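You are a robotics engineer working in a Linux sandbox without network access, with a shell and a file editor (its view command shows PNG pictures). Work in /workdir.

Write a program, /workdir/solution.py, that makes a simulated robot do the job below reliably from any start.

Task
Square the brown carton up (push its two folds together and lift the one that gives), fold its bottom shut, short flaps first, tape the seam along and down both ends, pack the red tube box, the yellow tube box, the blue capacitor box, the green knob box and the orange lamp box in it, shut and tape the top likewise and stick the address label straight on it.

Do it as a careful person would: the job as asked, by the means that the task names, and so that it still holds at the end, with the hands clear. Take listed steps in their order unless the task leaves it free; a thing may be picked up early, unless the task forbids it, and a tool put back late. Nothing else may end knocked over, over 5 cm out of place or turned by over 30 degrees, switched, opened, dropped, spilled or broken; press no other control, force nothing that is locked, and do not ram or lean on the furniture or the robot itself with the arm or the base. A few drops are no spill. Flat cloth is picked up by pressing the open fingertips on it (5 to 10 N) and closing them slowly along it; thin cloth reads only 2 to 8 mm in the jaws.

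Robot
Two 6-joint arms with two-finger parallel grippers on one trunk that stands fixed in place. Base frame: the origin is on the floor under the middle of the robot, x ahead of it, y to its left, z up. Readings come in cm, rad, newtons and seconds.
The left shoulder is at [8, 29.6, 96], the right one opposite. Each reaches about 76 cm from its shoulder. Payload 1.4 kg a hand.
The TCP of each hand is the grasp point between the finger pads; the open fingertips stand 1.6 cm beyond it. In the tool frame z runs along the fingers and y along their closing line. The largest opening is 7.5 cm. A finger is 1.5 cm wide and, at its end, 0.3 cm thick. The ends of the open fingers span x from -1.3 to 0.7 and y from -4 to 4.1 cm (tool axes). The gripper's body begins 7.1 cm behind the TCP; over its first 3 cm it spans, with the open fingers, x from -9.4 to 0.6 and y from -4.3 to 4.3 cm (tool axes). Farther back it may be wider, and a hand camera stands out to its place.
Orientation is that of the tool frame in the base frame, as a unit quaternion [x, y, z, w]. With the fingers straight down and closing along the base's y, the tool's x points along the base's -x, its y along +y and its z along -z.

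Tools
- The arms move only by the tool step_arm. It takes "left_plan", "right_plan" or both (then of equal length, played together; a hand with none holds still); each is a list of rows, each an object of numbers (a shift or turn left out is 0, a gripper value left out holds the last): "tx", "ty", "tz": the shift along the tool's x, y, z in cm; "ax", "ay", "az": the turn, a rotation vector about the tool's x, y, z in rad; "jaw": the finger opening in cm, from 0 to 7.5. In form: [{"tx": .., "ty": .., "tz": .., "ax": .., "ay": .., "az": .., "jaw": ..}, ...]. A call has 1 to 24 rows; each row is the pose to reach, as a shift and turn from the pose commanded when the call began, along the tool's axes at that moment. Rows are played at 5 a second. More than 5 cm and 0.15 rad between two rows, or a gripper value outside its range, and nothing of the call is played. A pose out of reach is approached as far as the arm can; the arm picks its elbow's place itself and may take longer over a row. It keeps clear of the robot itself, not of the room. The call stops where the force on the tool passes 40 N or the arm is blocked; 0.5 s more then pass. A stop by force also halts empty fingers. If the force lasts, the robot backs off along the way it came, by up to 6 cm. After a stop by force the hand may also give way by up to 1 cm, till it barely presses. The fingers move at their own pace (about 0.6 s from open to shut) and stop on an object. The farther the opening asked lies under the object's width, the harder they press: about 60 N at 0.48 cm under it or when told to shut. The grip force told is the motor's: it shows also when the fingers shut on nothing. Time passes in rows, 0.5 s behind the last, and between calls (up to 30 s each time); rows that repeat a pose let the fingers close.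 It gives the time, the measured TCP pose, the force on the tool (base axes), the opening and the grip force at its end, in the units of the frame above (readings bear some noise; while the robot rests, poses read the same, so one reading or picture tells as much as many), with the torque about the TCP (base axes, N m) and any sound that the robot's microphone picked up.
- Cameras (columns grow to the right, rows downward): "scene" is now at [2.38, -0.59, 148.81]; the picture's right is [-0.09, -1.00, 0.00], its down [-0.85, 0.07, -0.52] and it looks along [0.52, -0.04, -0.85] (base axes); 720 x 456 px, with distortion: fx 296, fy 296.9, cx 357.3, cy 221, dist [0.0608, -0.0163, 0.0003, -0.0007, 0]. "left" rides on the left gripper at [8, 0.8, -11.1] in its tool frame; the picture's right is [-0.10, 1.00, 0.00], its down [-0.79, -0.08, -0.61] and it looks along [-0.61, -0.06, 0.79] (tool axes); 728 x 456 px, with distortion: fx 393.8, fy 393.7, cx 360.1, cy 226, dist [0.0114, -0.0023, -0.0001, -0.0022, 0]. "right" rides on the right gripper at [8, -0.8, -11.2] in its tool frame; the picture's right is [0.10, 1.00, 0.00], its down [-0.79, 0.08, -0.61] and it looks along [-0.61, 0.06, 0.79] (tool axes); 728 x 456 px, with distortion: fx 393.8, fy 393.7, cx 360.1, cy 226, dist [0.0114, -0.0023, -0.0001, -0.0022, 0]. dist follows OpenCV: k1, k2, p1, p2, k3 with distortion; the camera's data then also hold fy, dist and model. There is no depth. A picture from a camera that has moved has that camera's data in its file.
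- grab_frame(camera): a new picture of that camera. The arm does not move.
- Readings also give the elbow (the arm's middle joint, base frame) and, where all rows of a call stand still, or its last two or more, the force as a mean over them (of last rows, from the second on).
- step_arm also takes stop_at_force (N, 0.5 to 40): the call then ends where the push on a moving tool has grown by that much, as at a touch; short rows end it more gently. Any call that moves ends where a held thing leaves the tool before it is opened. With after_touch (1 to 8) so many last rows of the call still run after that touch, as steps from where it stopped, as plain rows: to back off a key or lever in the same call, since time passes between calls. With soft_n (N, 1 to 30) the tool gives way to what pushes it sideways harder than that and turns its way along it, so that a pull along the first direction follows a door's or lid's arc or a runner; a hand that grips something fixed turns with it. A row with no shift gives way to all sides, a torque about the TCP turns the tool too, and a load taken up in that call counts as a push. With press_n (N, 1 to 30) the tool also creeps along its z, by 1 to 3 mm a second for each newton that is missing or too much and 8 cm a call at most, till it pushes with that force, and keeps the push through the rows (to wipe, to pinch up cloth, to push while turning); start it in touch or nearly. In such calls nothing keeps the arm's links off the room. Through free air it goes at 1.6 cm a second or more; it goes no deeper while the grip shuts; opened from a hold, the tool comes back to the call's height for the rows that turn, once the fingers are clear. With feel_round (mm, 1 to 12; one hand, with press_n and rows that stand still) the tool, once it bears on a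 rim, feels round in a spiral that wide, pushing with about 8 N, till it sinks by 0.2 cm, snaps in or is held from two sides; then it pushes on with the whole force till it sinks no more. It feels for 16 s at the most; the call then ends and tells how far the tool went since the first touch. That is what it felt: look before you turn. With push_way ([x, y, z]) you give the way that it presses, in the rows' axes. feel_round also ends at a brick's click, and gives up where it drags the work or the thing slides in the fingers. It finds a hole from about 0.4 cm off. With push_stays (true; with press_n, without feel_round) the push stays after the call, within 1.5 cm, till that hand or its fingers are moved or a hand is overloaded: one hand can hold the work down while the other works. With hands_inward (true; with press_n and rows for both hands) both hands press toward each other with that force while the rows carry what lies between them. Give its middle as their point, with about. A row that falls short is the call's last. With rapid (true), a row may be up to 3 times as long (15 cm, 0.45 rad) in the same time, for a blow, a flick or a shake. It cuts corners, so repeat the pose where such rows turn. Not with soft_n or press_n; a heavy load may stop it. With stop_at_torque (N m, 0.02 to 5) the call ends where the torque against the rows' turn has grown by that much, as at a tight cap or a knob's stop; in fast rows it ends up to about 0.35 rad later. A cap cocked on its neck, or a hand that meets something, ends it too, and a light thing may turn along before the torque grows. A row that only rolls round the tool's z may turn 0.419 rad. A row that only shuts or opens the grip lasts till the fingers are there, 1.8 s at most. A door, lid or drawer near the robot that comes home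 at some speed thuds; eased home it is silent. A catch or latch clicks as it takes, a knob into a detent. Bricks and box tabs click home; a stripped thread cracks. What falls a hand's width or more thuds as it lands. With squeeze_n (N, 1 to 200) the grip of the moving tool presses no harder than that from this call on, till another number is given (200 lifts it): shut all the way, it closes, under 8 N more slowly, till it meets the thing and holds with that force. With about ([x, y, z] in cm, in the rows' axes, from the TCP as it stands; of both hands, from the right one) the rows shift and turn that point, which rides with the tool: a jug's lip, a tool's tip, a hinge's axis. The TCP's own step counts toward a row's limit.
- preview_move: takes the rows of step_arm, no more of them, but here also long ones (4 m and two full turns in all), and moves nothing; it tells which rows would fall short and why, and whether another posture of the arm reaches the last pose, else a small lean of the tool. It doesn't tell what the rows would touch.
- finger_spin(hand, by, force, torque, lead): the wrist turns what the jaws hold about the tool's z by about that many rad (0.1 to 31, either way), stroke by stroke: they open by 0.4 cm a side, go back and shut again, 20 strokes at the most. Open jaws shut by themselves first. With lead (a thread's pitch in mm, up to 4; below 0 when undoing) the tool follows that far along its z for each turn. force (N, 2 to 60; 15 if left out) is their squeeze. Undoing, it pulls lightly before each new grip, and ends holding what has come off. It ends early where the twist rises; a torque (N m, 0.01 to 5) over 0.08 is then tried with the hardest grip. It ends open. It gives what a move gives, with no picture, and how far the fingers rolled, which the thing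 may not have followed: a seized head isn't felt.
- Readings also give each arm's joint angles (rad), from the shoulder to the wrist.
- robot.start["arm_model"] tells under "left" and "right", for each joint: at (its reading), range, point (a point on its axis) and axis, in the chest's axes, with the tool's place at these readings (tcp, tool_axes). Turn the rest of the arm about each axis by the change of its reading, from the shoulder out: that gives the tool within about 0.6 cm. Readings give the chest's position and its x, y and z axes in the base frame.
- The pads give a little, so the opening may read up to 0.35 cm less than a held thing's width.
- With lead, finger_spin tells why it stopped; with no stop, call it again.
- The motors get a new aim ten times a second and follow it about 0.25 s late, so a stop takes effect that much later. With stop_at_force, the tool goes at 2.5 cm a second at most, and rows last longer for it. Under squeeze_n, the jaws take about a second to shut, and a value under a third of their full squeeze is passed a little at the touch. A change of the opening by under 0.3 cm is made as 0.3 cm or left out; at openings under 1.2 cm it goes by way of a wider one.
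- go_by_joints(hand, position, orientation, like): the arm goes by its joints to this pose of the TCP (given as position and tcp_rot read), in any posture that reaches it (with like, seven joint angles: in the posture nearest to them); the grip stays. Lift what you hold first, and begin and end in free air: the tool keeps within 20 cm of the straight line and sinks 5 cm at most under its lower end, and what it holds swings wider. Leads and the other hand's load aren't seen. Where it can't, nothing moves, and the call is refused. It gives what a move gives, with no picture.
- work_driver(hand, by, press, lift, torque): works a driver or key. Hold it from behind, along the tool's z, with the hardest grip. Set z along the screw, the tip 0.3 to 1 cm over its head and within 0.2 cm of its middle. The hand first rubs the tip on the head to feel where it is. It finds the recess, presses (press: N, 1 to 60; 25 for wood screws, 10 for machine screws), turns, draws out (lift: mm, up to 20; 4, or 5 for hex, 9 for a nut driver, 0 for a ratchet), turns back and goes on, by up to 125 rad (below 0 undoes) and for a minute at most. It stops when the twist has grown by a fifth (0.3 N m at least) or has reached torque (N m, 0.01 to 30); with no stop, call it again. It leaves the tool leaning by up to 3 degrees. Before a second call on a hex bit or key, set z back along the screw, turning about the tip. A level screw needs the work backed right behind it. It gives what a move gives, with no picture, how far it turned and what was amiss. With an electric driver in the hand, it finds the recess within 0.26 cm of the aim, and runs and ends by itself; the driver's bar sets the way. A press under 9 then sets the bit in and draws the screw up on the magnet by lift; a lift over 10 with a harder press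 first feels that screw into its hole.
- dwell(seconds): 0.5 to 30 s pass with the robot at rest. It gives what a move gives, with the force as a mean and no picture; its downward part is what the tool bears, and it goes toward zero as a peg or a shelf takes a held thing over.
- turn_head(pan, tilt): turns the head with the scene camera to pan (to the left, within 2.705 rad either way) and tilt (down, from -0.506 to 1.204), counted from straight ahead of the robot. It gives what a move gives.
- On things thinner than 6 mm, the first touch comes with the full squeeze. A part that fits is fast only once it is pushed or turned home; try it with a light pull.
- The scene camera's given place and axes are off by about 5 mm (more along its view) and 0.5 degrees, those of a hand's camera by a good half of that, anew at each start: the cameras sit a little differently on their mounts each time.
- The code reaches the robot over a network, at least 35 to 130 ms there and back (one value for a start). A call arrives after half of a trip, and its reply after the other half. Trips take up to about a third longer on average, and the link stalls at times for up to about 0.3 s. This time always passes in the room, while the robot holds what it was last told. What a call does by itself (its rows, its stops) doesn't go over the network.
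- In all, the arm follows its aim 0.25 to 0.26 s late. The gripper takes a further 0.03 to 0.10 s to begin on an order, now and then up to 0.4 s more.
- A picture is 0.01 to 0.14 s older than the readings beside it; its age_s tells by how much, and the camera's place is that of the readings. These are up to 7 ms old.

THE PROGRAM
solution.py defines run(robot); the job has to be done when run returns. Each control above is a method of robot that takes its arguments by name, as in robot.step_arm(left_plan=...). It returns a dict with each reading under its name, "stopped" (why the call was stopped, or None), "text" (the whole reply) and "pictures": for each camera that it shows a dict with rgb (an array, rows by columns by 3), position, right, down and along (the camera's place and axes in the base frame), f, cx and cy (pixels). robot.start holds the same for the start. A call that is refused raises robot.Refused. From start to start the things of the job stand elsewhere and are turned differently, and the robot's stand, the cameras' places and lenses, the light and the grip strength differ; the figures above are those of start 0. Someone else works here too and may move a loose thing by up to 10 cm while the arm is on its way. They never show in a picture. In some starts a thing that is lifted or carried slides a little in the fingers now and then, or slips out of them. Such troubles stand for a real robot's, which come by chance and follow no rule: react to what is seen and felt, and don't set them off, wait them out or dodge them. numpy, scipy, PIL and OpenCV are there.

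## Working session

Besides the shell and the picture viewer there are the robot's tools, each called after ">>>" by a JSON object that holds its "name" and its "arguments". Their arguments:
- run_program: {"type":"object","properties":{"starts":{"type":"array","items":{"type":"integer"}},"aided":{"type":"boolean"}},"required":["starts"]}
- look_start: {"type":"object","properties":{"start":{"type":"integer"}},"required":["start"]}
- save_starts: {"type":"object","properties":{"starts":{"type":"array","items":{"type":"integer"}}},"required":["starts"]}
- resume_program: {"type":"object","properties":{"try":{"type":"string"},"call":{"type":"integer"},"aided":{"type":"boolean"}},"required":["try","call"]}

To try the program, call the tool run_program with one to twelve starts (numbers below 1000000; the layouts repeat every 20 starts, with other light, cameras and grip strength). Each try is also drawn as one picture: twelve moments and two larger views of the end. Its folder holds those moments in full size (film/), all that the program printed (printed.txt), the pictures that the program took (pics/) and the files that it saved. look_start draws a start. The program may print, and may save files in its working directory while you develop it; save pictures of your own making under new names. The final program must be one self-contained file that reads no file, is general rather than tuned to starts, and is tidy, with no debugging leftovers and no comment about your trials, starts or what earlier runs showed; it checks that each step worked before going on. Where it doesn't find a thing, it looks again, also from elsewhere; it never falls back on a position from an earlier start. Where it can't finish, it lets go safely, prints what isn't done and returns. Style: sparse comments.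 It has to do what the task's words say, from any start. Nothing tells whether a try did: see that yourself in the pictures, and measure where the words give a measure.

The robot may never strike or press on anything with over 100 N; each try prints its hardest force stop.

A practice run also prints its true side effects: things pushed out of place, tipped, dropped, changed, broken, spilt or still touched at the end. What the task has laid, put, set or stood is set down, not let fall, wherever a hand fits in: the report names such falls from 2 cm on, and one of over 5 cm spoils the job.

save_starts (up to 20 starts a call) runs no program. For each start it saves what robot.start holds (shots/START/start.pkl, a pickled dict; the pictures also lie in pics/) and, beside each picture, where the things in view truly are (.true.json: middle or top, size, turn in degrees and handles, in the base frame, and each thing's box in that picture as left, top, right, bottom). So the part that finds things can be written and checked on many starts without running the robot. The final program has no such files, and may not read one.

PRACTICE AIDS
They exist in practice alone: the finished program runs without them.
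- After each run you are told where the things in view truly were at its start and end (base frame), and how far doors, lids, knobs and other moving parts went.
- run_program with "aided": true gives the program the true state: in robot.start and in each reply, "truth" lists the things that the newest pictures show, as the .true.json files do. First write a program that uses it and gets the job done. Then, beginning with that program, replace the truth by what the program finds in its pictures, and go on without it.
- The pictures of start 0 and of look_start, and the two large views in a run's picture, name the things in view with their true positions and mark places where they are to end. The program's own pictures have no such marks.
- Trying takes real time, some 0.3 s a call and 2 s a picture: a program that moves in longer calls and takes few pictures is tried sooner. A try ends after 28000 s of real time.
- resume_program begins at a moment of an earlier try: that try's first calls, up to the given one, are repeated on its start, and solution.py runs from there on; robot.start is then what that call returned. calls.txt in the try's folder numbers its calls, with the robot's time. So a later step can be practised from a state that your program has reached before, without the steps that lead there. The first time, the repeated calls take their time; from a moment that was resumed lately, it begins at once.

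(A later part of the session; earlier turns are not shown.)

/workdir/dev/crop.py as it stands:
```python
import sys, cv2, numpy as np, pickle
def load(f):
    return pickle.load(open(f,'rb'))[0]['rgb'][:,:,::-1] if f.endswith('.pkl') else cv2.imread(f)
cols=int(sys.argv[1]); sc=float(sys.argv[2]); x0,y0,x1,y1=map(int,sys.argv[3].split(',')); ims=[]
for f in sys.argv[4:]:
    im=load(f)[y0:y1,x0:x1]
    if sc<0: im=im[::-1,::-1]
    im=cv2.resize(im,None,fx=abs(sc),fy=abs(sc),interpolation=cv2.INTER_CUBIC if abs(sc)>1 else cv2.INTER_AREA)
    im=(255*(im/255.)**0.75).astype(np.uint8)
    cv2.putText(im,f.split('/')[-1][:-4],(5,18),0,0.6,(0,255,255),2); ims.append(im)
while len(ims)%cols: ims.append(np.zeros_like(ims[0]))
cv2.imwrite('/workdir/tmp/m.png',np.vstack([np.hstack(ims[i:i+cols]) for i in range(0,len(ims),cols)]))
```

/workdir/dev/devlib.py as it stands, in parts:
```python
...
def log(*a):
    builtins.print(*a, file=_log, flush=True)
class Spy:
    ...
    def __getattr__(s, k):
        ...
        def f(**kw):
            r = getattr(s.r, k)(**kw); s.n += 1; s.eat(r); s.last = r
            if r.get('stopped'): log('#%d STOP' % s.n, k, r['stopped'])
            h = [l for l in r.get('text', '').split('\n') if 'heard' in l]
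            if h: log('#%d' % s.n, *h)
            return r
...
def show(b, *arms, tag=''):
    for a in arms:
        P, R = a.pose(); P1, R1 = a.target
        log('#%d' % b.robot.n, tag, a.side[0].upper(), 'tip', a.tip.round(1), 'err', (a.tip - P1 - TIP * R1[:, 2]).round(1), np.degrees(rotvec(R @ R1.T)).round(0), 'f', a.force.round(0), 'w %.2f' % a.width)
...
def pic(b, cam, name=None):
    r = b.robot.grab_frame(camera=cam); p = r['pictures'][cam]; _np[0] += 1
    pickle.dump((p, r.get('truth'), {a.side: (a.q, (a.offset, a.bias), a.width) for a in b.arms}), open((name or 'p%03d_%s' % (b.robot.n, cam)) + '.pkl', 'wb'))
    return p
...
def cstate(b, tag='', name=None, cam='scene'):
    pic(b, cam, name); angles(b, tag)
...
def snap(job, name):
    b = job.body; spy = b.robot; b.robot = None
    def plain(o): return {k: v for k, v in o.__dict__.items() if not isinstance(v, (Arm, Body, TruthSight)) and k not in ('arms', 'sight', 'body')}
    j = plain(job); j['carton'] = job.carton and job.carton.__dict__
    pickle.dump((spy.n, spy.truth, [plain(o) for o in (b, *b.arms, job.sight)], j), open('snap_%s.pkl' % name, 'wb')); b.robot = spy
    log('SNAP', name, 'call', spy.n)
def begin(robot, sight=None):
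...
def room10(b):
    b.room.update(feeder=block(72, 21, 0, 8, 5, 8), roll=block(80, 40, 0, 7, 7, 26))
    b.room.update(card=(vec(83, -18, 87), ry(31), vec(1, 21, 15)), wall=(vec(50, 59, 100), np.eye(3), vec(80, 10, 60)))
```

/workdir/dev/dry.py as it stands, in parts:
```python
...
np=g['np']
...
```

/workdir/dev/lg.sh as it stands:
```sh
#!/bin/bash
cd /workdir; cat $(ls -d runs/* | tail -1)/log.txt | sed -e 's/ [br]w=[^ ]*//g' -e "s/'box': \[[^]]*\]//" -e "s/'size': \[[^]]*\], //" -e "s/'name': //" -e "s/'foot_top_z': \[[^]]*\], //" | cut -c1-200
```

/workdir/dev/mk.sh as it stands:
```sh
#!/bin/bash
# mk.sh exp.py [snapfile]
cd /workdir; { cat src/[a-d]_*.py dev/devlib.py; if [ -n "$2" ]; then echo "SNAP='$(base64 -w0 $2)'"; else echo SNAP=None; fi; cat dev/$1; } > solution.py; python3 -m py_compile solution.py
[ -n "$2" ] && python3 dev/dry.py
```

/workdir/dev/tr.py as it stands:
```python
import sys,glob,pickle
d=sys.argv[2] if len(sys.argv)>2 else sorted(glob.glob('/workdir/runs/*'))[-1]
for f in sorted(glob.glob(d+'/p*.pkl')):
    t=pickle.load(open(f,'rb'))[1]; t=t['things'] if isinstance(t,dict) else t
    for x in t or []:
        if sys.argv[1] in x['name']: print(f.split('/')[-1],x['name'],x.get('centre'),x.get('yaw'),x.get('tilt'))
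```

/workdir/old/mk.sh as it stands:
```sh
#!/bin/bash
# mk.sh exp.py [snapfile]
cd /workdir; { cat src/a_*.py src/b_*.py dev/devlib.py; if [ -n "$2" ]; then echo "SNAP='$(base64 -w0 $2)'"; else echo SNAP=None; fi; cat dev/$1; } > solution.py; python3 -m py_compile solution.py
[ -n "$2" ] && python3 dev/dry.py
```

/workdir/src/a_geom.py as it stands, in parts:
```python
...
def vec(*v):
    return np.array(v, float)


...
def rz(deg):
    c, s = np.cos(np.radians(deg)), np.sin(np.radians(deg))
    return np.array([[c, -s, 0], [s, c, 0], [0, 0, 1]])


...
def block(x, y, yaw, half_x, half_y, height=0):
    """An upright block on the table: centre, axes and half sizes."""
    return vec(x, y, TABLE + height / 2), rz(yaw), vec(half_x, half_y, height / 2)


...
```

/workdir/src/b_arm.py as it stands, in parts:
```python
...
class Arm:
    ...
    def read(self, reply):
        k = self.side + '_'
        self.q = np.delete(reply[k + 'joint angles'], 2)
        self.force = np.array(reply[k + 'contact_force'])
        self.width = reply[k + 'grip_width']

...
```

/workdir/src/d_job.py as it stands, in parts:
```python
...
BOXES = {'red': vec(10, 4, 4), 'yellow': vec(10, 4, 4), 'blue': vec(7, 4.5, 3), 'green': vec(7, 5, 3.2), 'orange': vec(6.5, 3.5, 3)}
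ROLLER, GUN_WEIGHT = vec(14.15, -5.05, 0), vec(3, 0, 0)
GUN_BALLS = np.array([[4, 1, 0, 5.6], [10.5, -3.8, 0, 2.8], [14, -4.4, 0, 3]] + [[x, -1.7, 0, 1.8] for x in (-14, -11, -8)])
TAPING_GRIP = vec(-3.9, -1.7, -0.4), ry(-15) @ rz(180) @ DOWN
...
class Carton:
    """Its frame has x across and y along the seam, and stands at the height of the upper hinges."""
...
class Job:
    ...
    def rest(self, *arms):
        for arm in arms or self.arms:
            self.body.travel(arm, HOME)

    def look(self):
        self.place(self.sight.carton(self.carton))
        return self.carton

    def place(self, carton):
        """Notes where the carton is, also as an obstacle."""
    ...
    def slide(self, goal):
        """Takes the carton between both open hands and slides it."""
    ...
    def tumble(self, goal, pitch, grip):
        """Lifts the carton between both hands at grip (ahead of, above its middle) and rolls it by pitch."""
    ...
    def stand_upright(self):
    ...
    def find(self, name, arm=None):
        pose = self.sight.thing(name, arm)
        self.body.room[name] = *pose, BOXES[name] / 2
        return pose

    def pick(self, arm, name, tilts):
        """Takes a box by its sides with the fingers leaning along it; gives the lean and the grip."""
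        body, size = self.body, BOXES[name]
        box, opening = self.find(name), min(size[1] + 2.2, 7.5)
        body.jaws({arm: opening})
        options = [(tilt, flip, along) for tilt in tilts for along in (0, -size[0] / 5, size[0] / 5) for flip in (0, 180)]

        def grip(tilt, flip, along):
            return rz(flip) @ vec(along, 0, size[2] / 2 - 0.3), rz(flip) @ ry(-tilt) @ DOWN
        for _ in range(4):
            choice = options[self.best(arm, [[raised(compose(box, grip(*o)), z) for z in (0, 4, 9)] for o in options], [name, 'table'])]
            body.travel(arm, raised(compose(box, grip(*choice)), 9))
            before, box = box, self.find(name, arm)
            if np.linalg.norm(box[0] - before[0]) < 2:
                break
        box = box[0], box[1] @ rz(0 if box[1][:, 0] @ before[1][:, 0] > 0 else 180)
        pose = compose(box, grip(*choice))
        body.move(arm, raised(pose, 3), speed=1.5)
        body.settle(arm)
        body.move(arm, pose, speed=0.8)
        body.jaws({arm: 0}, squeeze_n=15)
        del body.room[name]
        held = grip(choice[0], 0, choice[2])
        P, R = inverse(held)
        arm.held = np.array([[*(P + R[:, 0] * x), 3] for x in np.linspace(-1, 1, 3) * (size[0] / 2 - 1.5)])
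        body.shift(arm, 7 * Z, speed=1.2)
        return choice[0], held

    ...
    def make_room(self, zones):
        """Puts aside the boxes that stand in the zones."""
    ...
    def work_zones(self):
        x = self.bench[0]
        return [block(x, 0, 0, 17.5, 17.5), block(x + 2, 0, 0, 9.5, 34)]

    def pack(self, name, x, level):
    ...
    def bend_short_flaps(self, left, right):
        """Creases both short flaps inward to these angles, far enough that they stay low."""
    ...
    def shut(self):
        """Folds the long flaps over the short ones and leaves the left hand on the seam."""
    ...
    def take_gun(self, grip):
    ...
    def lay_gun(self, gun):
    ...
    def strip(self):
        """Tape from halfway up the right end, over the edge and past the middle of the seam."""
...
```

```bash
cd /workdir; bash dev/lg.sh; D=$(ls -d runs/* | tail -1); python3 dev/crop.py 3 2 200,90,450,290 $(ls $D/p*scene.pkl)
```

```text
    CARTON ([44.7, -0.3, 91.5], 96.0, 180) bbf=90 fbf=90 ftf=0 lbf=90 lw=88 rbf=90 rtf=-0
   look upright [40.3 -0.7 82.9] 6.0 expected [40.  0.  0.]
    CARTON ([44.7, -0.3, 91.5], 96.0, 180) fbf=90 ftf=0 lbf=90 ltf=0 lw=88 rbf=90 rtf=-0
   look upright [40.3 -0.7 82.9] 6.0 expected [40.3 -0.7  6. ]
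    CARTON ([46.7, -8.6, 91.5], 98.0, 180) bbf=90 fbf=90 ftf=0 lw=88 rbf=90 rtf=-0
   look upright [42.2 -9.2 82.9] 8.0 expected [39.5 -3.  19. ]
SNAP tshort call 470
    CARTON ([46.7, -8.6, 91.5], 98.0, 180) bbf=90 fbf=90 ftf=0 lbf=90 ltf=0 lw=88 rbf=90
SNAP tshut call 497
    gun [48.8, -42.8, 76.9] 57.0 0 False
    gun [48.8, -42.8, 76.9] 57.0 0 False
```

View /workdir/tmp/m.png

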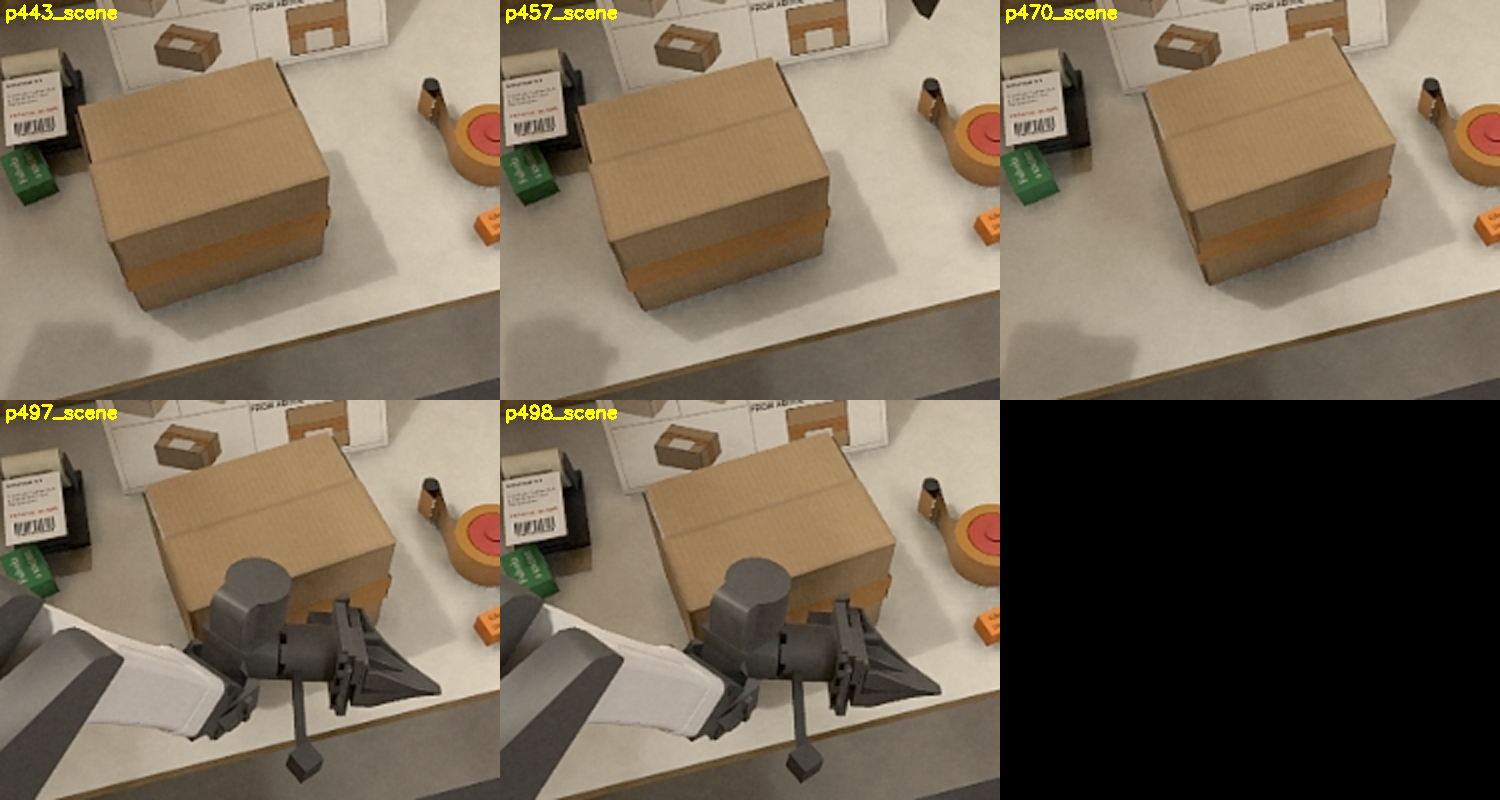

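```bash
cd /workdir; grep -n -i -E "stop|block|force" runs/052_start10/calls.txt | cut -c1-220 | head; sed -n '283,356p' runs/052_start10/calls.txt | cut -c1-110 | paste - <(sed -n '283,356p' runs/051_start10/calls.txt | cut -c1-60) | awk 'NR%3==0'
```

```text
285 539.9 s grab_frame	285 539.9 s grab_frame
288 545.4 s step_arm	288 545.4 s step_arm
291 547.7 s step_arm	291 547.7 s step_arm
294 552.2 s step_arm	294 552.2 s step_arm
297 559.2 s step_arm	297 559.2 s step_arm
300 562.3 s step_arm	300 562.3 s step_arm
303 564.8 s grab_frame	303 564.8 s grab_frame
306 575.3 s step_arm	306 575.3 s step_arm
309 577.7 s step_arm	309 577.8 s step_arm
312 582.1 s step_arm	312 582.4 s step_arm
315 591.9 s step_arm	315 592.1 s step_arm
318 595.0 s step_arm	318 595.2 s step_arm
321 599.1 s step_arm	321 599.3 s step_arm
324 605.7 s grab_frame	324 605.9 s grab_frame
327 614.2 s step_arm	327 614.2 s step_arm
330 623.1 s step_arm	330 623.1 s step_arm
333 636.8 s step_arm	333 636.8 s step_arm
336 649.9 s step_arm	336 650.1 s step_arm
339 660.4 s grab_frame	339 660.5 s grab_frame
342 673.2 s step_arm	342 673.3 s step_arm
345 683.5 s step_arm	345 685.5 s step_arm
348 696.4 s step_arm	348 698.2 s step_arm
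351 712.4 s step_arm	351 714.5 s step_arm
354 713.5 s step_arm	354 715.5 s step_arm
```

View /workdir/runs/052_start10/film.png

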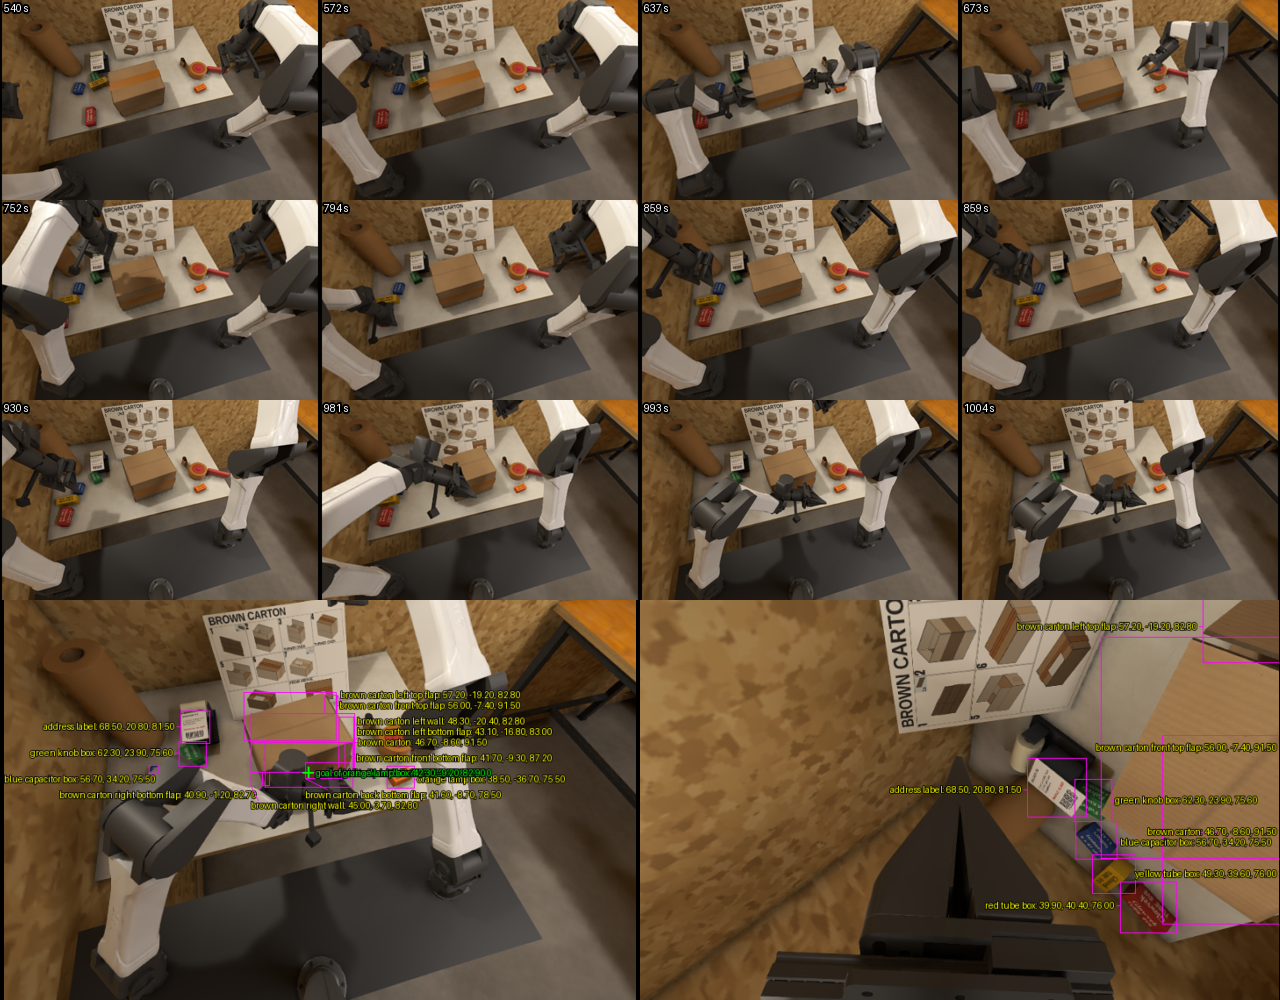

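```bash
cd /workdir; sed -i "s/else 3)$/else 4)/" src/d_job.py; sed -i "s/if r.get('stopped'): log('#%d STOP' % s.n, k, r\['stopped'\])/if r.get('stopped'): log('#%d STOP' % s.n, k, r['stopped'], '|', r['text'][:600].replace('\\\\n', ' '))/" dev/devlib.py; grep -n STOP dev/devlib.py; cat > dev/e40.py <<'EOF'
def run(robot):
    job, b, L, R = begin(robot); room10(b); job.bench = vec(41, 0); job.table = 30, 49.3, -54.5; job.unpacked = list(BOXES)
    for n in BOXES: job.find(n)
    job.make_room(job.work_zones()); job.rest(); job.look()
    drive = b.drive
    def spy(*a, **k):
        drive(*a, **k); log('#%d' % b.robot.n, L.force, R.force, np.degrees(L.q - L.goal).round(), np.degrees(R.q - R.goal).round())
    try:
        job.tumble(Carton('lying', 41, 0, 0), -90, (0, -1.3)); job.look()
        b.drive = spy
        for k in range(3):
            job.tumble(Carton('upright', 40, 0, 0), -90, (2.6, 2.5)); job.look()
            if k < 2: job.tumble(Carton('lying', 41, 0, 0), 90, (-2.5, 2.6)); job.look()
    except Failed as e:
        log('FAILED', e); show(b, L, R); cstate(b); pic(b, 'right'); pic(b, 'left'); return
    b.drive = drive; job.flaps_up = True; job.place(job.carton)
    job.rest(); job.look(); snap(job, 'upright')
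    for name, x, level in (('red', -2.4, 0), ('yellow', 3, 0), ('blue', -2.5, 4), ('orange', 0.5, 0)):
        if name == 'orange': job.rest(L)
        job.pack(name, x, level)
    job.rest(); job.look(); snap(job, 'packed')
EOF
bash dev/mk.sh e40.py runs/050_start10/snap_taped.pkl | grep -v pick
```

```text
22:            if r.get('stopped'): log('#%d STOP' % s.n, k, r['stopped'], '|', r['text'][:600].replace('\n', ' '))
IK right tumble:547 body.travel(arm, pose, jaw=4) -2 q4 [ 44. -17.  91.]
IK right tumble:548 body.track([hands(0, g) for g in steps(3.5, 0, 10) -0 q4 [ 44. -17.  90.]
IK left tumble:548 body.track([hands(0, g) for g in steps(3.5, 0, 10) -1 q4 [44. 17. 89.]
IK left tumble:550 body.track([carried(s) for s in steps(0, 1, 38)] + 5 q5 [37. 14. 86.]
IK left tumble:551 body.track([hands(1, 0, f, floor) for f in steps(1 -3 q4 [44. 17. 90.]
IK left tumble:547 body.travel(arm, pose, jaw=4) -3 q4 [44. 17. 90.]
NEAR 1.0 wall left make_room:632 body.travel(arm, raised(compose(pose, grip), 7))
NEAR 0.8 wall left make_room:633 body.move(arm, raised(compose(pose, grip), 2), spe
NEAR 0.8 wall left make_room:635 body.move(arm, compose(pose, grip), speed=0.5)
NEAR 0.9 wall left release:600 self.body.jaws({arm: min(arm.width + by, 7.5)})
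NEAR 0.7 wall left make_room:637 body.shift(arm, 8 * Z)
NEAR 1.5 red left make_room:633 body.move(arm, raised(compose(pose, grip), 2), spe
NEAR 1.4 red left make_room:635 body.move(arm, compose(pose, grip), speed=0.5)
NEAR 1.4 red left release:600 self.body.jaws({arm: min(arm.width + by, 7.5)})
NEAR 0.2 yellow left spy:890 drive(*a, **k); log('#%d' % b.robot.n, L.force, R.
NEAR 0.2 table left spy:890 drive(*a, **k); log('#%d' % b.robot.n, L.force, R.
NEAR 0.3 table right spy:890 drive(*a, **k); log('#%d' % b.robot.n, L.force, R.
rows 1425 3 s
```

>>> {"name": "resume_program", "arguments": {"try": "050_start10", "call": 280, "aided": true}}

```text
start 10: the program crashed; ended at 616 s after 51 calls; force stops 0; side effects: order yellow was dropped, not set down; yellow tube box was let fall 5 cm into its place; picture: runs/053_start10/film.png
truly, at the start (base frame, cm): brown carton middle [49.0, -0.7, 74.2], turned -90.0 degrees; red tube box middle [36.5, 17.1, 76.0], turned -71.0 degrees; brown carton inside top [44.5, -0.7, 82.8], turned -90.0 degrees; yellow tube box middle [49.8, 18.7, 76.0], turned -156.0 degrees; blue capacitor box middle [56.7, 34.2, 75.5], turned 75.0 degrees; green knob box middle [59.4, 24.4, 75.6], turned -100.0 degrees; orange lamp box middle [38.5, -36.7, 75.5], turned -170.0 degrees; address label middle [68.5, 20.8, 81.5], turned -90.0 degrees; brown carton back bottom flap middle [39.6, -17.7, 75.2], turned to 0.0 degrees (shut 90.0, open 0.0); brown carton front bottom flap middle [39.6, -0.7, 74.2], turned to 0.0 degrees (shut 90.0, open 0.0); brown carton left bottom flap middle [40.0, 2.8, 74.9], turned to 0.0 degrees (shut 90.0, open 0.0); brown carton back wall middle [49.0, -17.7, 75.2], turned to 178.0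 degrees (shut 90.0, open 0.0); brown carton left wall middle [49.0, 2.8, 74.9], turned to 2.0 degrees (shut 90.0, open 0.0); brown carton back top flap middle [58.4, -17.7, 75.2], turned to 0.0 degrees (shut 90.0, open 0.0); brown carton left top flap middle [58.0, 2.8, 74.9], turned to 0.0 degrees (shut 90.0, open 0.0); brown carton front top flap middle [58.4, -0.7, 74.2], turned to 0.0 degrees (shut 90.0, open 0.0)
truly, at the end (base frame, cm): brown carton middle [50.7, 0.7, 87.6], turned 95.0 degrees; red tube box middle [38.9, 42.7, 76.0], turned -90.0 degrees; brown carton inside top [42.1, -0.1, 92.1], turned 95.0 degrees; yellow tube box middle [55.9, 22.5, 76.0], turned -162.0 degrees; blue capacitor box middle [56.7, 34.2, 75.5], turned 75.0 degrees; green knob box middle [62.5, 24.0, 75.6], turned -74.0 degrees; orange lamp box middle [39.2, -51.0, 75.5], turned -91.0 degrees; address label middle [68.5, 20.8, 81.5], turned -90.0 degrees; red tape gun middle [49.9, -43.1, 76.9], turned 66.0 degrees; brown carton right wall middle [40.9, 12.3, 87.6], turned to 88.0 degrees (shut 90.0, open 0.0); brown carton right top flap middle [41.0, 12.3, 78.7], turned to -0.0 degrees (shut 90.0, open 0.0); label feeder middle [73.4, 20.8, 77.7], turned -90.0 degrees; brown carton right bottom flap middle [41.2, 8.0, 92.3], turned to 90.0 degrees (shut 90.0, open 0.0); brown carton front top flap middle [50.7, 0.7, 78.3], turned to 0.2 degrees (shut 90.0, open 0.0); roll of packing paper middle [74.0, 38.8, 89.0], turned -90.0 degrees; brown carton front bottom flap middle [46.4, 0.3, 92.7], turned to 90.2 degrees (shut 90.0, open 0.0)
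truly, parts that move: brown carton back bottom flap turns from 90 (shut) to 0 (open) degrees: 0 at the start, 0 to 90.3 on the way, 90.3 at the end; brown carton front bottom flap turns from 90 (shut) to 0 (open) degrees: 0 at the start, 0 to 90.2 on the way, 90.2 at the end; brown carton left bottom flap turns from 90 (shut) to 0 (open) degrees: 0 at the start, 0 to 90 on the way, 90 at the end; brown carton back wall turns from 90 (shut) to 0 (open) degrees: 178 at the start, 92 to 178 on the way, 92 at the end; brown carton left wall turns from 90 (shut) to 0 (open) degrees: 2 at the start, 2 to 88 on the way, 88 at the end; brown carton back top flap turns from 90 (shut) to 0 (open) degrees: 0 at the start, 0 to 1 on the way, 1 at the end; brown carton left top flap turns from 90 (shut) to 0 (open) degrees: 0 at the start, 0 to 0 on the way, 0 at the end; brown carton front top flap turns from 90 (shut) to 0 (open) degrees: 0 at the start, 0 to 0.2 on the way, 0.2 at the end
Traceback (most recent call last):
  File "solution.py", line 887, in run
    job.make_room(job.work_zones()); job.rest(); job.look()
    ~~~~~~~~~~~~~^^^^^^^^^^^^^^^^^^
  File "solution.py", line 632, in make_room
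    body.travel(arm, raised(compose(pose, grip), 7))
    ~~~~~~~~~~~^^^^^^^^^^^^^^^^^^^^^^^^^^^^^^^^^^^^^
  File "solution.py", line 377, in travel
    self.drive({arm: [arm.command(q) for q in self.route(arm, goal)]})
    ~~~~~~~~~~^^^^^^^^^^^^^^^^^^^^^^^^^^^^^^^^^^^^^^^^^^^^^^^^^^^^^^^^
  File "solution.py", line 275, in drive
    raise Failed(stopped)
<run_path>.Failed: stopped in row 5 (left hand): the held thing left the tool; the commanded pose is now the measured one
```

```bash
cd /workdir; bash dev/lg.sh | tail -n +10 | grep -v '^    [a-z]'; python3 dev/tr.py gun | awk 'NR%3==0'
```

```text
#331 STOP step_arm stopped in row 5 (left hand): the held thing left the tool; the commanded pose is now the measured one | time_s: 615.5 left_position: [54.56, 23.75, 84.74] left_tcp_rot: [0.447, 0.8
p283_scene.pkl red tape gun [49.9, -43.1, 76.9] 66.0 0
p286_scene.pkl red tape gun [49.9, -43.1, 76.9] 66.0 0
p306_left.pkl red tape gun [49.9, -43.1, 76.9] 66.0 0
```

```bash
cd /workdir
python3 - <<'EOF'
s=open('/workdir/src/d_job.py').read()
s=s.replace("vec(along, 0, size[2] / 2 - 0.3)","vec(along, 0, 2.4 - size[2] / 2)").replace("squeeze_n=15","squeeze_n=SQUEEZE[name]")
s=s.replace("ROLLER, GUN_WEIGHT","SQUEEZE = {'red': 20, 'yellow': 30, 'blue': 45, 'green': 20, 'orange': 60}\nROLLER, GUN_WEIGHT",1)
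s=s.replace("        del body.room[name]\n","        del body.room[name]\n        log('   grip', name, choice, arm.width)\n")
open('/workdir/src/d_job.py','w').write(s)
EOF
bash dev/mk.sh e40.py runs/050_start10/snap_taped.pkl | tail -1
```

```text
rows 1437 3 s
```

>>> {"name": "resume_program", "arguments": {"try": "050_start10", "call": 280, "aided": true}}

```text
start 10: the program crashed; ended at 799 s after 113 calls; force stops 0; side effects: order yellow broken; order orange broken; picture: runs/054_start10/film.png
truly, at the start (base frame, cm): brown carton middle [49.0, -0.7, 74.2], turned -90.0 degrees; red tube box middle [36.5, 17.1, 76.0], turned -71.0 degrees; brown carton inside top [44.5, -0.7, 82.8], turned -90.0 degrees; yellow tube box middle [49.8, 18.7, 76.0], turned -156.0 degrees; blue capacitor box middle [56.7, 34.2, 75.5], turned 75.0 degrees; green knob box middle [59.4, 24.4, 75.6], turned -100.0 degrees; orange lamp box middle [38.5, -36.7, 75.5], turned -170.0 degrees; address label middle [68.5, 20.8, 81.5], turned -90.0 degrees; brown carton back bottom flap middle [39.6, -17.7, 75.2], turned to 0.0 degrees (shut 90.0, open 0.0); brown carton front bottom flap middle [39.6, -0.7, 74.2], turned to 0.0 degrees (shut 90.0, open 0.0); brown carton left bottom flap middle [40.0, 2.8, 74.9], turned to 0.0 degrees (shut 90.0, open 0.0); brown carton back wall middle [49.0, -17.7, 75.2], turned to 178.0 degrees (shut 90.0, open 0.0); brown carton left wall middle [49.0, 2.8, 74.9], turned to 2.0 degrees (shut 90.0, open 0.0); brown carton back top flap middle [58.4, -17.7, 75.2], turned to 0.0 degrees (shut 90.0, open 0.0); brown carton left top flap middle [58.0, 2.8, 74.9], turned to 0.0 degrees (shut 90.0, open 0.0); brown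 carton front top flap middle [58.4, -0.7, 74.2], turned to 0.0 degrees (shut 90.0, open 0.0)
truly, at the end (base frame, cm): brown carton middle [31.4, -0.4, 79.2], turned 92.0 degrees; red tube box middle [39.2, 42.1, 76.0], turned -91.0 degrees; yellow tube box middle [49.4, 40.1, 76.0], turned 3.0 degrees; blue capacitor box middle [56.7, 34.2, 75.5], turned 75.0 degrees; green knob box middle [62.2, 24.5, 75.6], turned -76.0 degrees; orange lamp box middle [39.7, -51.1, 75.5], turned -91.0 degrees; address label middle [68.5, 20.8, 81.5], turned -90.0 degrees; red tape gun middle [49.1, -44.6, 76.9], turned 58.0 degrees; brown carton left top flap middle [40.4, -12.0, 88.2], turned to 0.1 degrees (shut 90.0, open 0.0); brown carton right top flap middle [39.7, 12.3, 88.2], turned to 1.5 degrees (shut 90.0, open 0.0); brown carton left wall middle [40.4, -12.0, 79.2], turned to 88.1 degrees (shut 90.0, open 0.0); brown carton right wall middle [39.7, 12.4, 79.2], turned to 88.1 degrees (shut 90.0, open 0.0); brown carton front top flap middle [31.4, -0.4, 88.6], turned to 0.1 degrees (shut 90.0, open 0.0); brown carton left bottom flap middle [40.1, -7.7, 74.5], turned to 89.8 degrees (shut 90.0, open 0.0); brown carton right bottom flap middle [39.9, 8.1, 74.5], turned to 89.8 degrees (shut 90.0, open 0.0); roll of packing paper middle [74.0, 38.8, 89.0], turned -90.0 degrees
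truly, parts that move: brown carton back bottom flap turns from 90 (shut) to 0 (open) degrees: 0 at the start, 0 to 90.3 on the way, 90 at the end; brown carton front bottom flap turns from 90 (shut) to 0 (open) degrees: 0 at the start, 0 to 90.2 on the way, 90 at the end; brown carton left bottom flap turns from 90 (shut) to 0 (open) degrees: 0 at the start, 0 to 90 on the way, 89.8 at the end; brown carton back wall turns from 90 (shut) to 0 (open) degrees: 178 at the start, 91.9 to 178 on the way, 91.9 at the end; brown carton left wall turns from 90 (shut) to 0 (open) degrees: 2 at the start, 2 to 88.1 on the way, 88.1 at the end; brown carton back top flap turns from 90 (shut) to 0 (open) degrees: 0 at the start, 0 to 1 on the way, 1 at the end; brown carton left top flap turns from 90 (shut) to 0 (open) degrees: 0 at the start, 0 to 0.1 on the way, 0.1 at the end; brown carton front top flap turns from 90 (shut) to 0 (open) degrees: 0 at the start, 0 to 0.2 on the way, 0.1 at the end
Traceback (most recent call last):
  File "solution.py", line 902, in run
    job.rest(); job.look(); snap(job, 'upright')
                            ~~~~^^^^^^^^^^^^^^^^
  File "solution.py", line 863, in snap
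    pickle.dump((spy.n, spy.truth, [plain(o) for o in (b, *b.arms, job.sight)], j), open('snap_%s.pkl' % name, 'wb')); b.robot = spy
    ~~~~~~~~~~~^^^^^^^^^^^^^^^^^^^^^^^^^^^^^^^^^^^^^^^^^^^^^^^^^^^^^^^^^^^^^^^^^^^^^^^^^^^^^^^^^^^^^^^^^^^^^^^^^^^^^^
_pickle.PicklingError: Can't pickle <class '<run_path>.Body'>: import of module '<run_path>' failed
```

```bash
cd /workdir; bash dev/lg.sh | tail -n +6 | grep -v '^    [a-z]'; python3 dev/tr.py gun | awk 'NR%3==0'
```

```text
#294 heard: crack
   grip orange (25, 0, 0) 2.41
   grip red (25, 0, 0) 3.89
   grip yellow (25, 0, np.float64(2.0)) 3.81
#330 heard: crack
    CARTON ([50.7, 0.7, 87.6], 95.0, 90) bbf=90 lbf=90 lw=88 rbf=90 rtf=-0
   look inverted [42.1 -0.1 92.1] 5.0 expected [42.1 -0.1  5. ]
    CARTON ([41.8, -0.4, 91.5], 95.0, 180) fbf=90 ftf=0 lbf=90 ltf=0 lw=88 rbf=90 rtf=-0
   look lying [41.8 -0.4 91.5] 4.573921259900857 expected [41  0  0]
#353 [-7.  -3.9  3. ] [ 3.6  1.1 -4.3] [-0. -0. -0. -0.  0.  1.] [-0. -0.  0.  0.  0. -1.]
#355 [-6.9 -3.3  1.9] [-8.9  3.3  2.4] [ 0.  0. -1.  1.  0.  1.] [-0. -0. -0.  0. -0. -0.]
#356 [-1.7  6.9 -3.6] [-0.7 -9.5  1.9] [ 0. -0.  1. -3. -0.  2.] [ 0.  0.  1. -0.  0.  1.]
#358 [-1.8  8.   3.3] [-2.3 -9.5  4.3] [-0.  1. -0. -2. -1.  2.] [ 0.  0. -1. -0.  1.  1.]
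#359 [ 2.6 -1.8 -4.2] [ 3.5  2.1 -6. ] [ 0. -1. -0. -0.  1. -0.] [-0.  0. -0. -1.  0.  0.]
    CARTON ([31.2, -0.2, 79.2], 91.0, 90) btf=1 fbf=90 ftf=0 lbf=90 ltf=0 lw=88 rbf=90 rtf=-0
   look upright [39.8 -0.  79.2] 1.0 expected [40  0  0]
#361 [ 4.3 -0.8 -5.5] [ 3.8  2.3 -6.8] [ 0. -0.  0. -1.  0.  0.] [-0.  0.  0. -1.  0.  0.]
#362 [ 4.1 -1.6 -5.2] [-0.5  3.7 -4.2] [ 0. -0.  0. -0.  1.  0.] [-0. -0. -0. -0.  0. -0.]
#363 [-3.1  7.1  3. ] [-3.8 -9.2  3.9] [ 0.  0. -1. -1. -0.  1.] [ 0.  0. -0. -1. -0.  1.]
#365 [-6.2  2.8  4.7] [-4.4 -6.6  3.5] [ 0. -0. -1. -1. -0.  2.] [ 0. -0. -1.  0.  0.  0.]
#366 [ 6.2  2.1 -3.7] [ 0.   1.3 -3.5] [ 0. -0.  0. -0. -0.  0.] [ 0.  0. -0. -0. -0. -1.]
    CARTON ([40.9, -0.2, 91.5], 89.0, 180) fbf=90 ftf=0 lbf=90 ltf=0 lw=88 rbf=90 rtf=1
   look lying [40.9 -0.2 91.5] -0.572938697683469 expected [41  0  0]
#368 [-8.2 -1.8  1.9] [-0.7  1.5 -4.1] [ 0. -0. -0. -0.  0.  1.] [ 0. -0. -0.  0.  0. -1.]
#369 [-7.4 -1.9  1.5] [ 7.8 -3.3 -5. ] [ 0. -0. -1.  1.  0.  1.] [ 0.  0.  0. -0. -0.  1.]
#370 [ 3.9 10.9 -4. ] [-2.1 -7.1 -1.4] [ 0. -0.  0. -1. -1.  1.] [ 0. -1.  0.  0. -0.  0.]
#372 [-1.7  5.9  4.3] [-2.3 -8.2  5.5] [ 0. -0. -1. -1. -2.  2.] [ 0. -1. -0.  1. -1.  0.]
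#373 [ 3.5 -1.2 -5.4] [ 3.1  1.1 -5.6] [ 0. -0.  0.  0.  0. -0.] [ 0. -0.  0.  0.  0. -1.]
    CARTON ([31.4, -0.1, 79.2], 90.0, 90) btf=1 fbf=90 ftf=0 lbf=90 ltf=0 lw=88 rbf=90 rtf=1
   look upright [40.  -0.1 79.2] 0.0 expected [40  0  0]
#375 [ 3.5  2.2 -3.2] [ 4.   1.8 -5.3] [ 0. -1.  0.  0.  0.  0.] [ 0. -0.  0.  1.  0. -1.]
#376 [ 3.   1.9 -3.3] [-0.4  3.  -3.9] [ 0. -1.  0.  0.  0.  0.] [ 0. -0. -1.  1. -0. -1.]
#377 [-1.   9.1  3.5] [-3.6 -9.5  3.6] [ 0.  0. -0. -1. -0.  1.] [ 0.  1. -1. -1. -0.  1.]
#379 [-8.   4.3  4.7] [-6.9 -6.3  6.7] [ 0. -0. -1. -1. -1.  1.] [ 0. -0. -0.  0. -0.  0.]
#380 [ 7.6  2.3 -3. ] [-0.5  0.8 -3. ] [ 0.  0. -0.  1.  0.  0.] [-0.  0. -0. -0. -0. -1.]
    CARTON ([40.6, -0.3, 91.5], 90.0, 180) fbf=90 ftf=0 lbf=90 ltf=0 lw=88 rbf=90 rtf=2
   look lying [40.6 -0.3 91.5] 0.0 expected [41  0  0]
#382 [ 7.3  3.  -5.1] [ 1.3  0.2 -4.3] [ 0.  0.  0. -0. -0. -0.] [-0.  0. -1.  0.  0. -1.]
#383 [ 8.3  2.7 -4. ] [ 8.  -1.9 -4. ] [ 0.  0.  0. -0. -0. -0.] [ 0.  0. -0.  0.  0. -0.]
#384 [ 2.8 10.6 -3.9] [-2.1 -6.1 -0.6] [ 0. -0.  1. -2. -0.  2.] [ 0. -1.  1. -1. -2.  1.]
#386 [-2.5  6.8  4.7] [ -2.  -10.1   2.8] [ 0. -0. -0.  0. -2.  1.] [ 0.  0. -1.  1. -1. -0.]
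#387 [ 3.  -1.  -3.6] [ 3.3  0.9 -5. ] [ 0. -0.  0.  1.  0. -0.] [ 0. -0. -0.  0.  0. -1.]
    CARTON ([31.4, -0.4, 79.2], 92.0, 90) btf=1 fbf=90 ftf=0 lbf=90 ltf=0 lw=88 rbf=90 rtf=2
   look upright [40.  -0.1 79.2] 2.0 expected [40  0  0]
    CARTON ([31.4, -0.4, 79.2], 92.0, 90) ftf=0 lbf=90 ltf=0 lw=88 rbf=90 rtf=2
   look upright [40.  -0.1 79.2] 2.0 expected [40.  -0.1  2. ]
p283_scene.pkl red tape gun [49.9, -43.1, 76.9] 66.0 0
p286_scene.pkl red tape gun [49.9, -43.1, 76.9] 66.0 0
p306_left.pkl red tape gun [49.9, -43.1, 76.9] 66.0 0
p342_scene.pkl red tape gun [49.9, -43.1, 76.9] 66.0 0
```

```bash
cd /workdir; python3 - <<'EOF'
import re
s=open('/workdir/src/d_job.py').read()
s=s.replace("squeeze_n=SQUEEZE[name]","squeeze_n=14"); s=re.sub(r"SQUEEZE = .*\n","",s); s=re.sub(r"        log\('   grip.*\n","",s)
open('/workdir/src/d_job.py','w').write(s)
EOF
cat > dev/e41.py <<'EOF'
def run(robot):
    job, b, L, R = begin(robot); room10(b); job.bench = vec(41, 0); job.table = 30, 49.3, -54.5; job.unpacked = list(BOXES)
    park = vec(51, -47, 76.9), rz(65)
    for n in BOXES: job.find(n)
    job.take_gun(TAPING_GRIP); job.lay_gun(park); b.room['gun'] = block(51, -47, 65, 15.5, 6.3, 5.8)
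    job.unpacked.remove('orange'); job.make_room(job.work_zones()); job.rest(); job.look()
    job.stand_upright()
    for name, x, level in (('red', -2.4, 0), ('yellow', 3, 0), ('blue', -2.5, 4), ('orange', 0.5, 0)):
        if name == 'orange': job.rest(L)
        job.pack(name, x, level)
    job.rest(); job.look(); snap(job, 'packed'); b.room.pop('gun')
    job.bend_short_flaps(125, 102); job.rest(); job.look()
    job.slide(Carton('upright', 39.5, -3, 19)); job.rest(); job.look(); snap(job, 'tshort')
    job.shut(); cstate(b); snap(job, 'tshut')
    job.take_gun(TAPING_GRIP)
    log(job.strip()); show(b, R); cstate(b)
    job.lay_gun(park); job.rest(); job.look(); snap(job, 'ttaped')
EOF
bash dev/mk.sh e41.py runs/050_start10/snap_taped.pkl | grep -v -E "table|tumble|wall"
```

```text
NEAR 1.4 feeder left pick:588 body.move(arm, raised(pose, 3), speed=1.5)
NEAR 0.5 feeder left pick:590 body.move(arm, pose, speed=0.8)
NEAR 1.5 red left make_room:633 body.move(arm, raised(compose(pose, grip), 2), spe
NEAR 1.4 red left make_room:635 body.move(arm, compose(pose, grip), speed=0.5)
NEAR 1.3 red left release:600 self.body.jaws({arm: min(arm.width + by, 7.5)})
NEAR -0.1 platform left let_go:722 self.body.press({self.left: 0 * Z}, 3, at=vec(-3.5
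rows 2148 3 s
```

>>> {"name": "resume_program", "arguments": {"try": "050_start10", "call": 280, "aided": true}}

```text
start 10: the program ran to its end; ended at 1170 s after 277 calls; force stops 0; side effects: none; picture: runs/055_start10/film.png
truly, at the start (base frame, cm): brown carton middle [49.0, -0.7, 74.2], turned -90.0 degrees; red tube box middle [36.5, 17.1, 76.0], turned -71.0 degrees; brown carton inside top [44.5, -0.7, 82.8], turned -90.0 degrees; yellow tube box middle [49.8, 18.7, 76.0], turned -156.0 degrees; blue capacitor box middle [56.7, 34.2, 75.5], turned 75.0 degrees; green knob box middle [59.4, 24.4, 75.6], turned -100.0 degrees; orange lamp box middle [38.5, -36.7, 75.5], turned -170.0 degrees; address label middle [68.5, 20.8, 81.5], turned -90.0 degrees; brown carton back bottom flap middle [39.6, -17.7, 75.2], turned to 0.0 degrees (shut 90.0, open 0.0); brown carton front bottom flap middle [39.6, -0.7, 74.2], turned to 0.0 degrees (shut 90.0, open 0.0); brown carton left bottom flap middle [40.0, 2.8, 74.9], turned to 0.0 degrees (shut 90.0, open 0.0); brown carton back wall middle [49.0, -17.7, 75.2], turned to 178.0 degrees (shut 90.0, open 0.0); brown carton left wall middle [49.0, 2.8, 74.9], turned to 2.0 degrees (shut 90.0, open 0.0); brown carton back top flap middle [58.4, -17.7, 75.2], turned to 0.0 degrees (shut 90.0, open 0.0); brown carton left top flap middle [58.0, 2.8, 74.9], turned to 0.0 degrees (shut 90.0, open 0.0); brown carton front top flap middle [58.4, -0.7, 74.2], turned to 0.0 degrees (shut 90.0, open 0.0)
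truly, at the end (base frame, cm): brown carton middle [29.2, -6.6, 79.2], turned 107.0 degrees; blue capacitor box middle [36.9, -9.6, 80.2], turned 16.0 degrees; green knob box middle [62.4, 24.5, 75.6], turned -75.0 degrees; address label middle [68.5, 20.8, 81.5], turned -90.0 degrees; red tape gun middle [51.1, -47.0, 76.9], turned 66.0 degrees; brown carton left wall middle [41.0, -15.4, 79.2], turned to 88.0 degrees (shut 90.0, open 0.0); brown carton left top flap middle [39.6, -11.3, 83.9], turned to 90.0 degrees (shut 90.0, open 0.0); brown carton front top flap middle [33.3, -5.3, 84.3], turned to 90.3 degrees (shut 90.0, open 0.0); brown carton right wall middle [33.8, 7.9, 79.2], turned to 88.0 degrees (shut 90.0, open 0.0); brown carton right top flap middle [35.2, 3.8, 83.9], turned to 90.0 degrees (shut 90.0, open 0.0); brown carton back top flap middle [41.5, -2.2, 84.3], turned to 90.2 degrees (shut 90.0, open 0.0); roll of packing paper middle [74.0, 38.8, 89.0], turned -90.0 degrees
truly, parts that move: brown carton back bottom flap turns from 90 (shut) to 0 (open) degrees: 0 at the start, 0 to 90.3 on the way, 90 at the end; brown carton front bottom flap turns from 90 (shut) to 0 (open) degrees: 0 at the start, 0 to 90.2 on the way, 90.2 at the end; brown carton left bottom flap turns from 90 (shut) to 0 (open) degrees: 0 at the start, 0 to 90 on the way, 89.7 at the end; brown carton back wall turns from 90 (shut) to 0 (open) degrees: 178 at the start, 92 to 178 on the way, 92 at the end; brown carton left wall turns from 90 (shut) to 0 (open) degrees: 2 at the start, 2 to 88.1 on the way, 88 at the end; brown carton back top flap turns from 90 (shut) to 0 (open) degrees: 0 at the start, 0 to 90.3 on the way, 90.2 at the end; brown carton left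 top flap turns from 90 (shut) to 0 (open) degrees: 0 at the start, -0.5 to 104 on the way, 90 at the end; brown carton front top flap turns from 90 (shut) to 0 (open) degrees: 0 at the start, -0.7 to 90.3 on the way, 90.3 at the end
```

```bash
cd /workdir; bash dev/lg.sh | tail -n +6 | grep -v '^    [a-z]'; D=$(ls -d runs/* | tail -1); python3 dev/crop.py 3 2 200,90,450,290 $(ls $D/p*scene.pkl | tail -6)
```

```text
    CARTON ([50.7, 0.7, 87.6], 95.0, 90) bbf=90 lbf=90 lw=88 rbf=90 rtf=-0
   look inverted [42.1 -0.1 92.1] 5.0 expected [42.1 -0.1  5. ]
    CARTON ([41.0, -0.5, 91.5], 92.0, 180) fbf=90 lbf=90 ltf=0 lw=88 rbf=90 rtf=-0
   look lying [41.  -0.5 91.5] 2.2906100426385194 expected [41.  0.  0.]
    CARTON ([31.2, -0.3, 79.2], 91.0, 90) ftf=0 lbf=90 ltf=0 lw=88 rbf=90 rtf=-0
   look upright [39.8 -0.1 79.2] 1.0 expected [40.  0.  0.]
    CARTON ([31.2, -0.3, 79.2], 91.0, 90) ftf=0 lbf=90 ltf=-0 lw=88 rbf=90 rtf=-0
   look upright [39.8 -0.1 79.2] 1.0 expected [39.8 -0.1  1. ]
SNAP packed call 460
    CARTON ([31.2, -0.3, 79.2], 91.0, 90) ftf=0 ltf=58 rbf=90 rtf=66
   look upright [39.8 -0.1 79.2] 1.0 expected [39.8 -0.1  1. ]
    CARTON ([29.3, -6.5, 79.2], 107.0, 90) btf=1 ftf=0 lbf=90 ltf=58 rtf=66
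   look upright [37.6 -3.9 74.8] 17.0 expected [39.5 -3.  19. ]
SNAP tshort call 486
    CARTON ([29.3, -6.6, 79.2], 107.0, 90) btf=90 ftf=90 ltf=90 rtf=90
SNAP tshut call 513
#534 heard: rip, snap, rip, rip
#535 heard: rip
#536 heard: rip, rip, rip, rip
#542 heard: rip, snap
True
#542  R tip [ 43.5 -15.9 114.7] err [0.  0.  0.2] [ 0. -1.  0.] f [ 1.  1. -9.] w 2.18
    CARTON ([29.2, -6.6, 79.2], 107.0, 90) btf=90 ftf=90 ltf=90 rtf=90
    CARTON ([29.2, -6.6, 79.2], 107.0, 90) btf=90 ftf=90 ltf=90 lw=88 rtf=90
   look upright [37.4 -4.1 79.2] 17.0 expected [37.6 -3.9 17. ]
SNAP ttaped call 557
```

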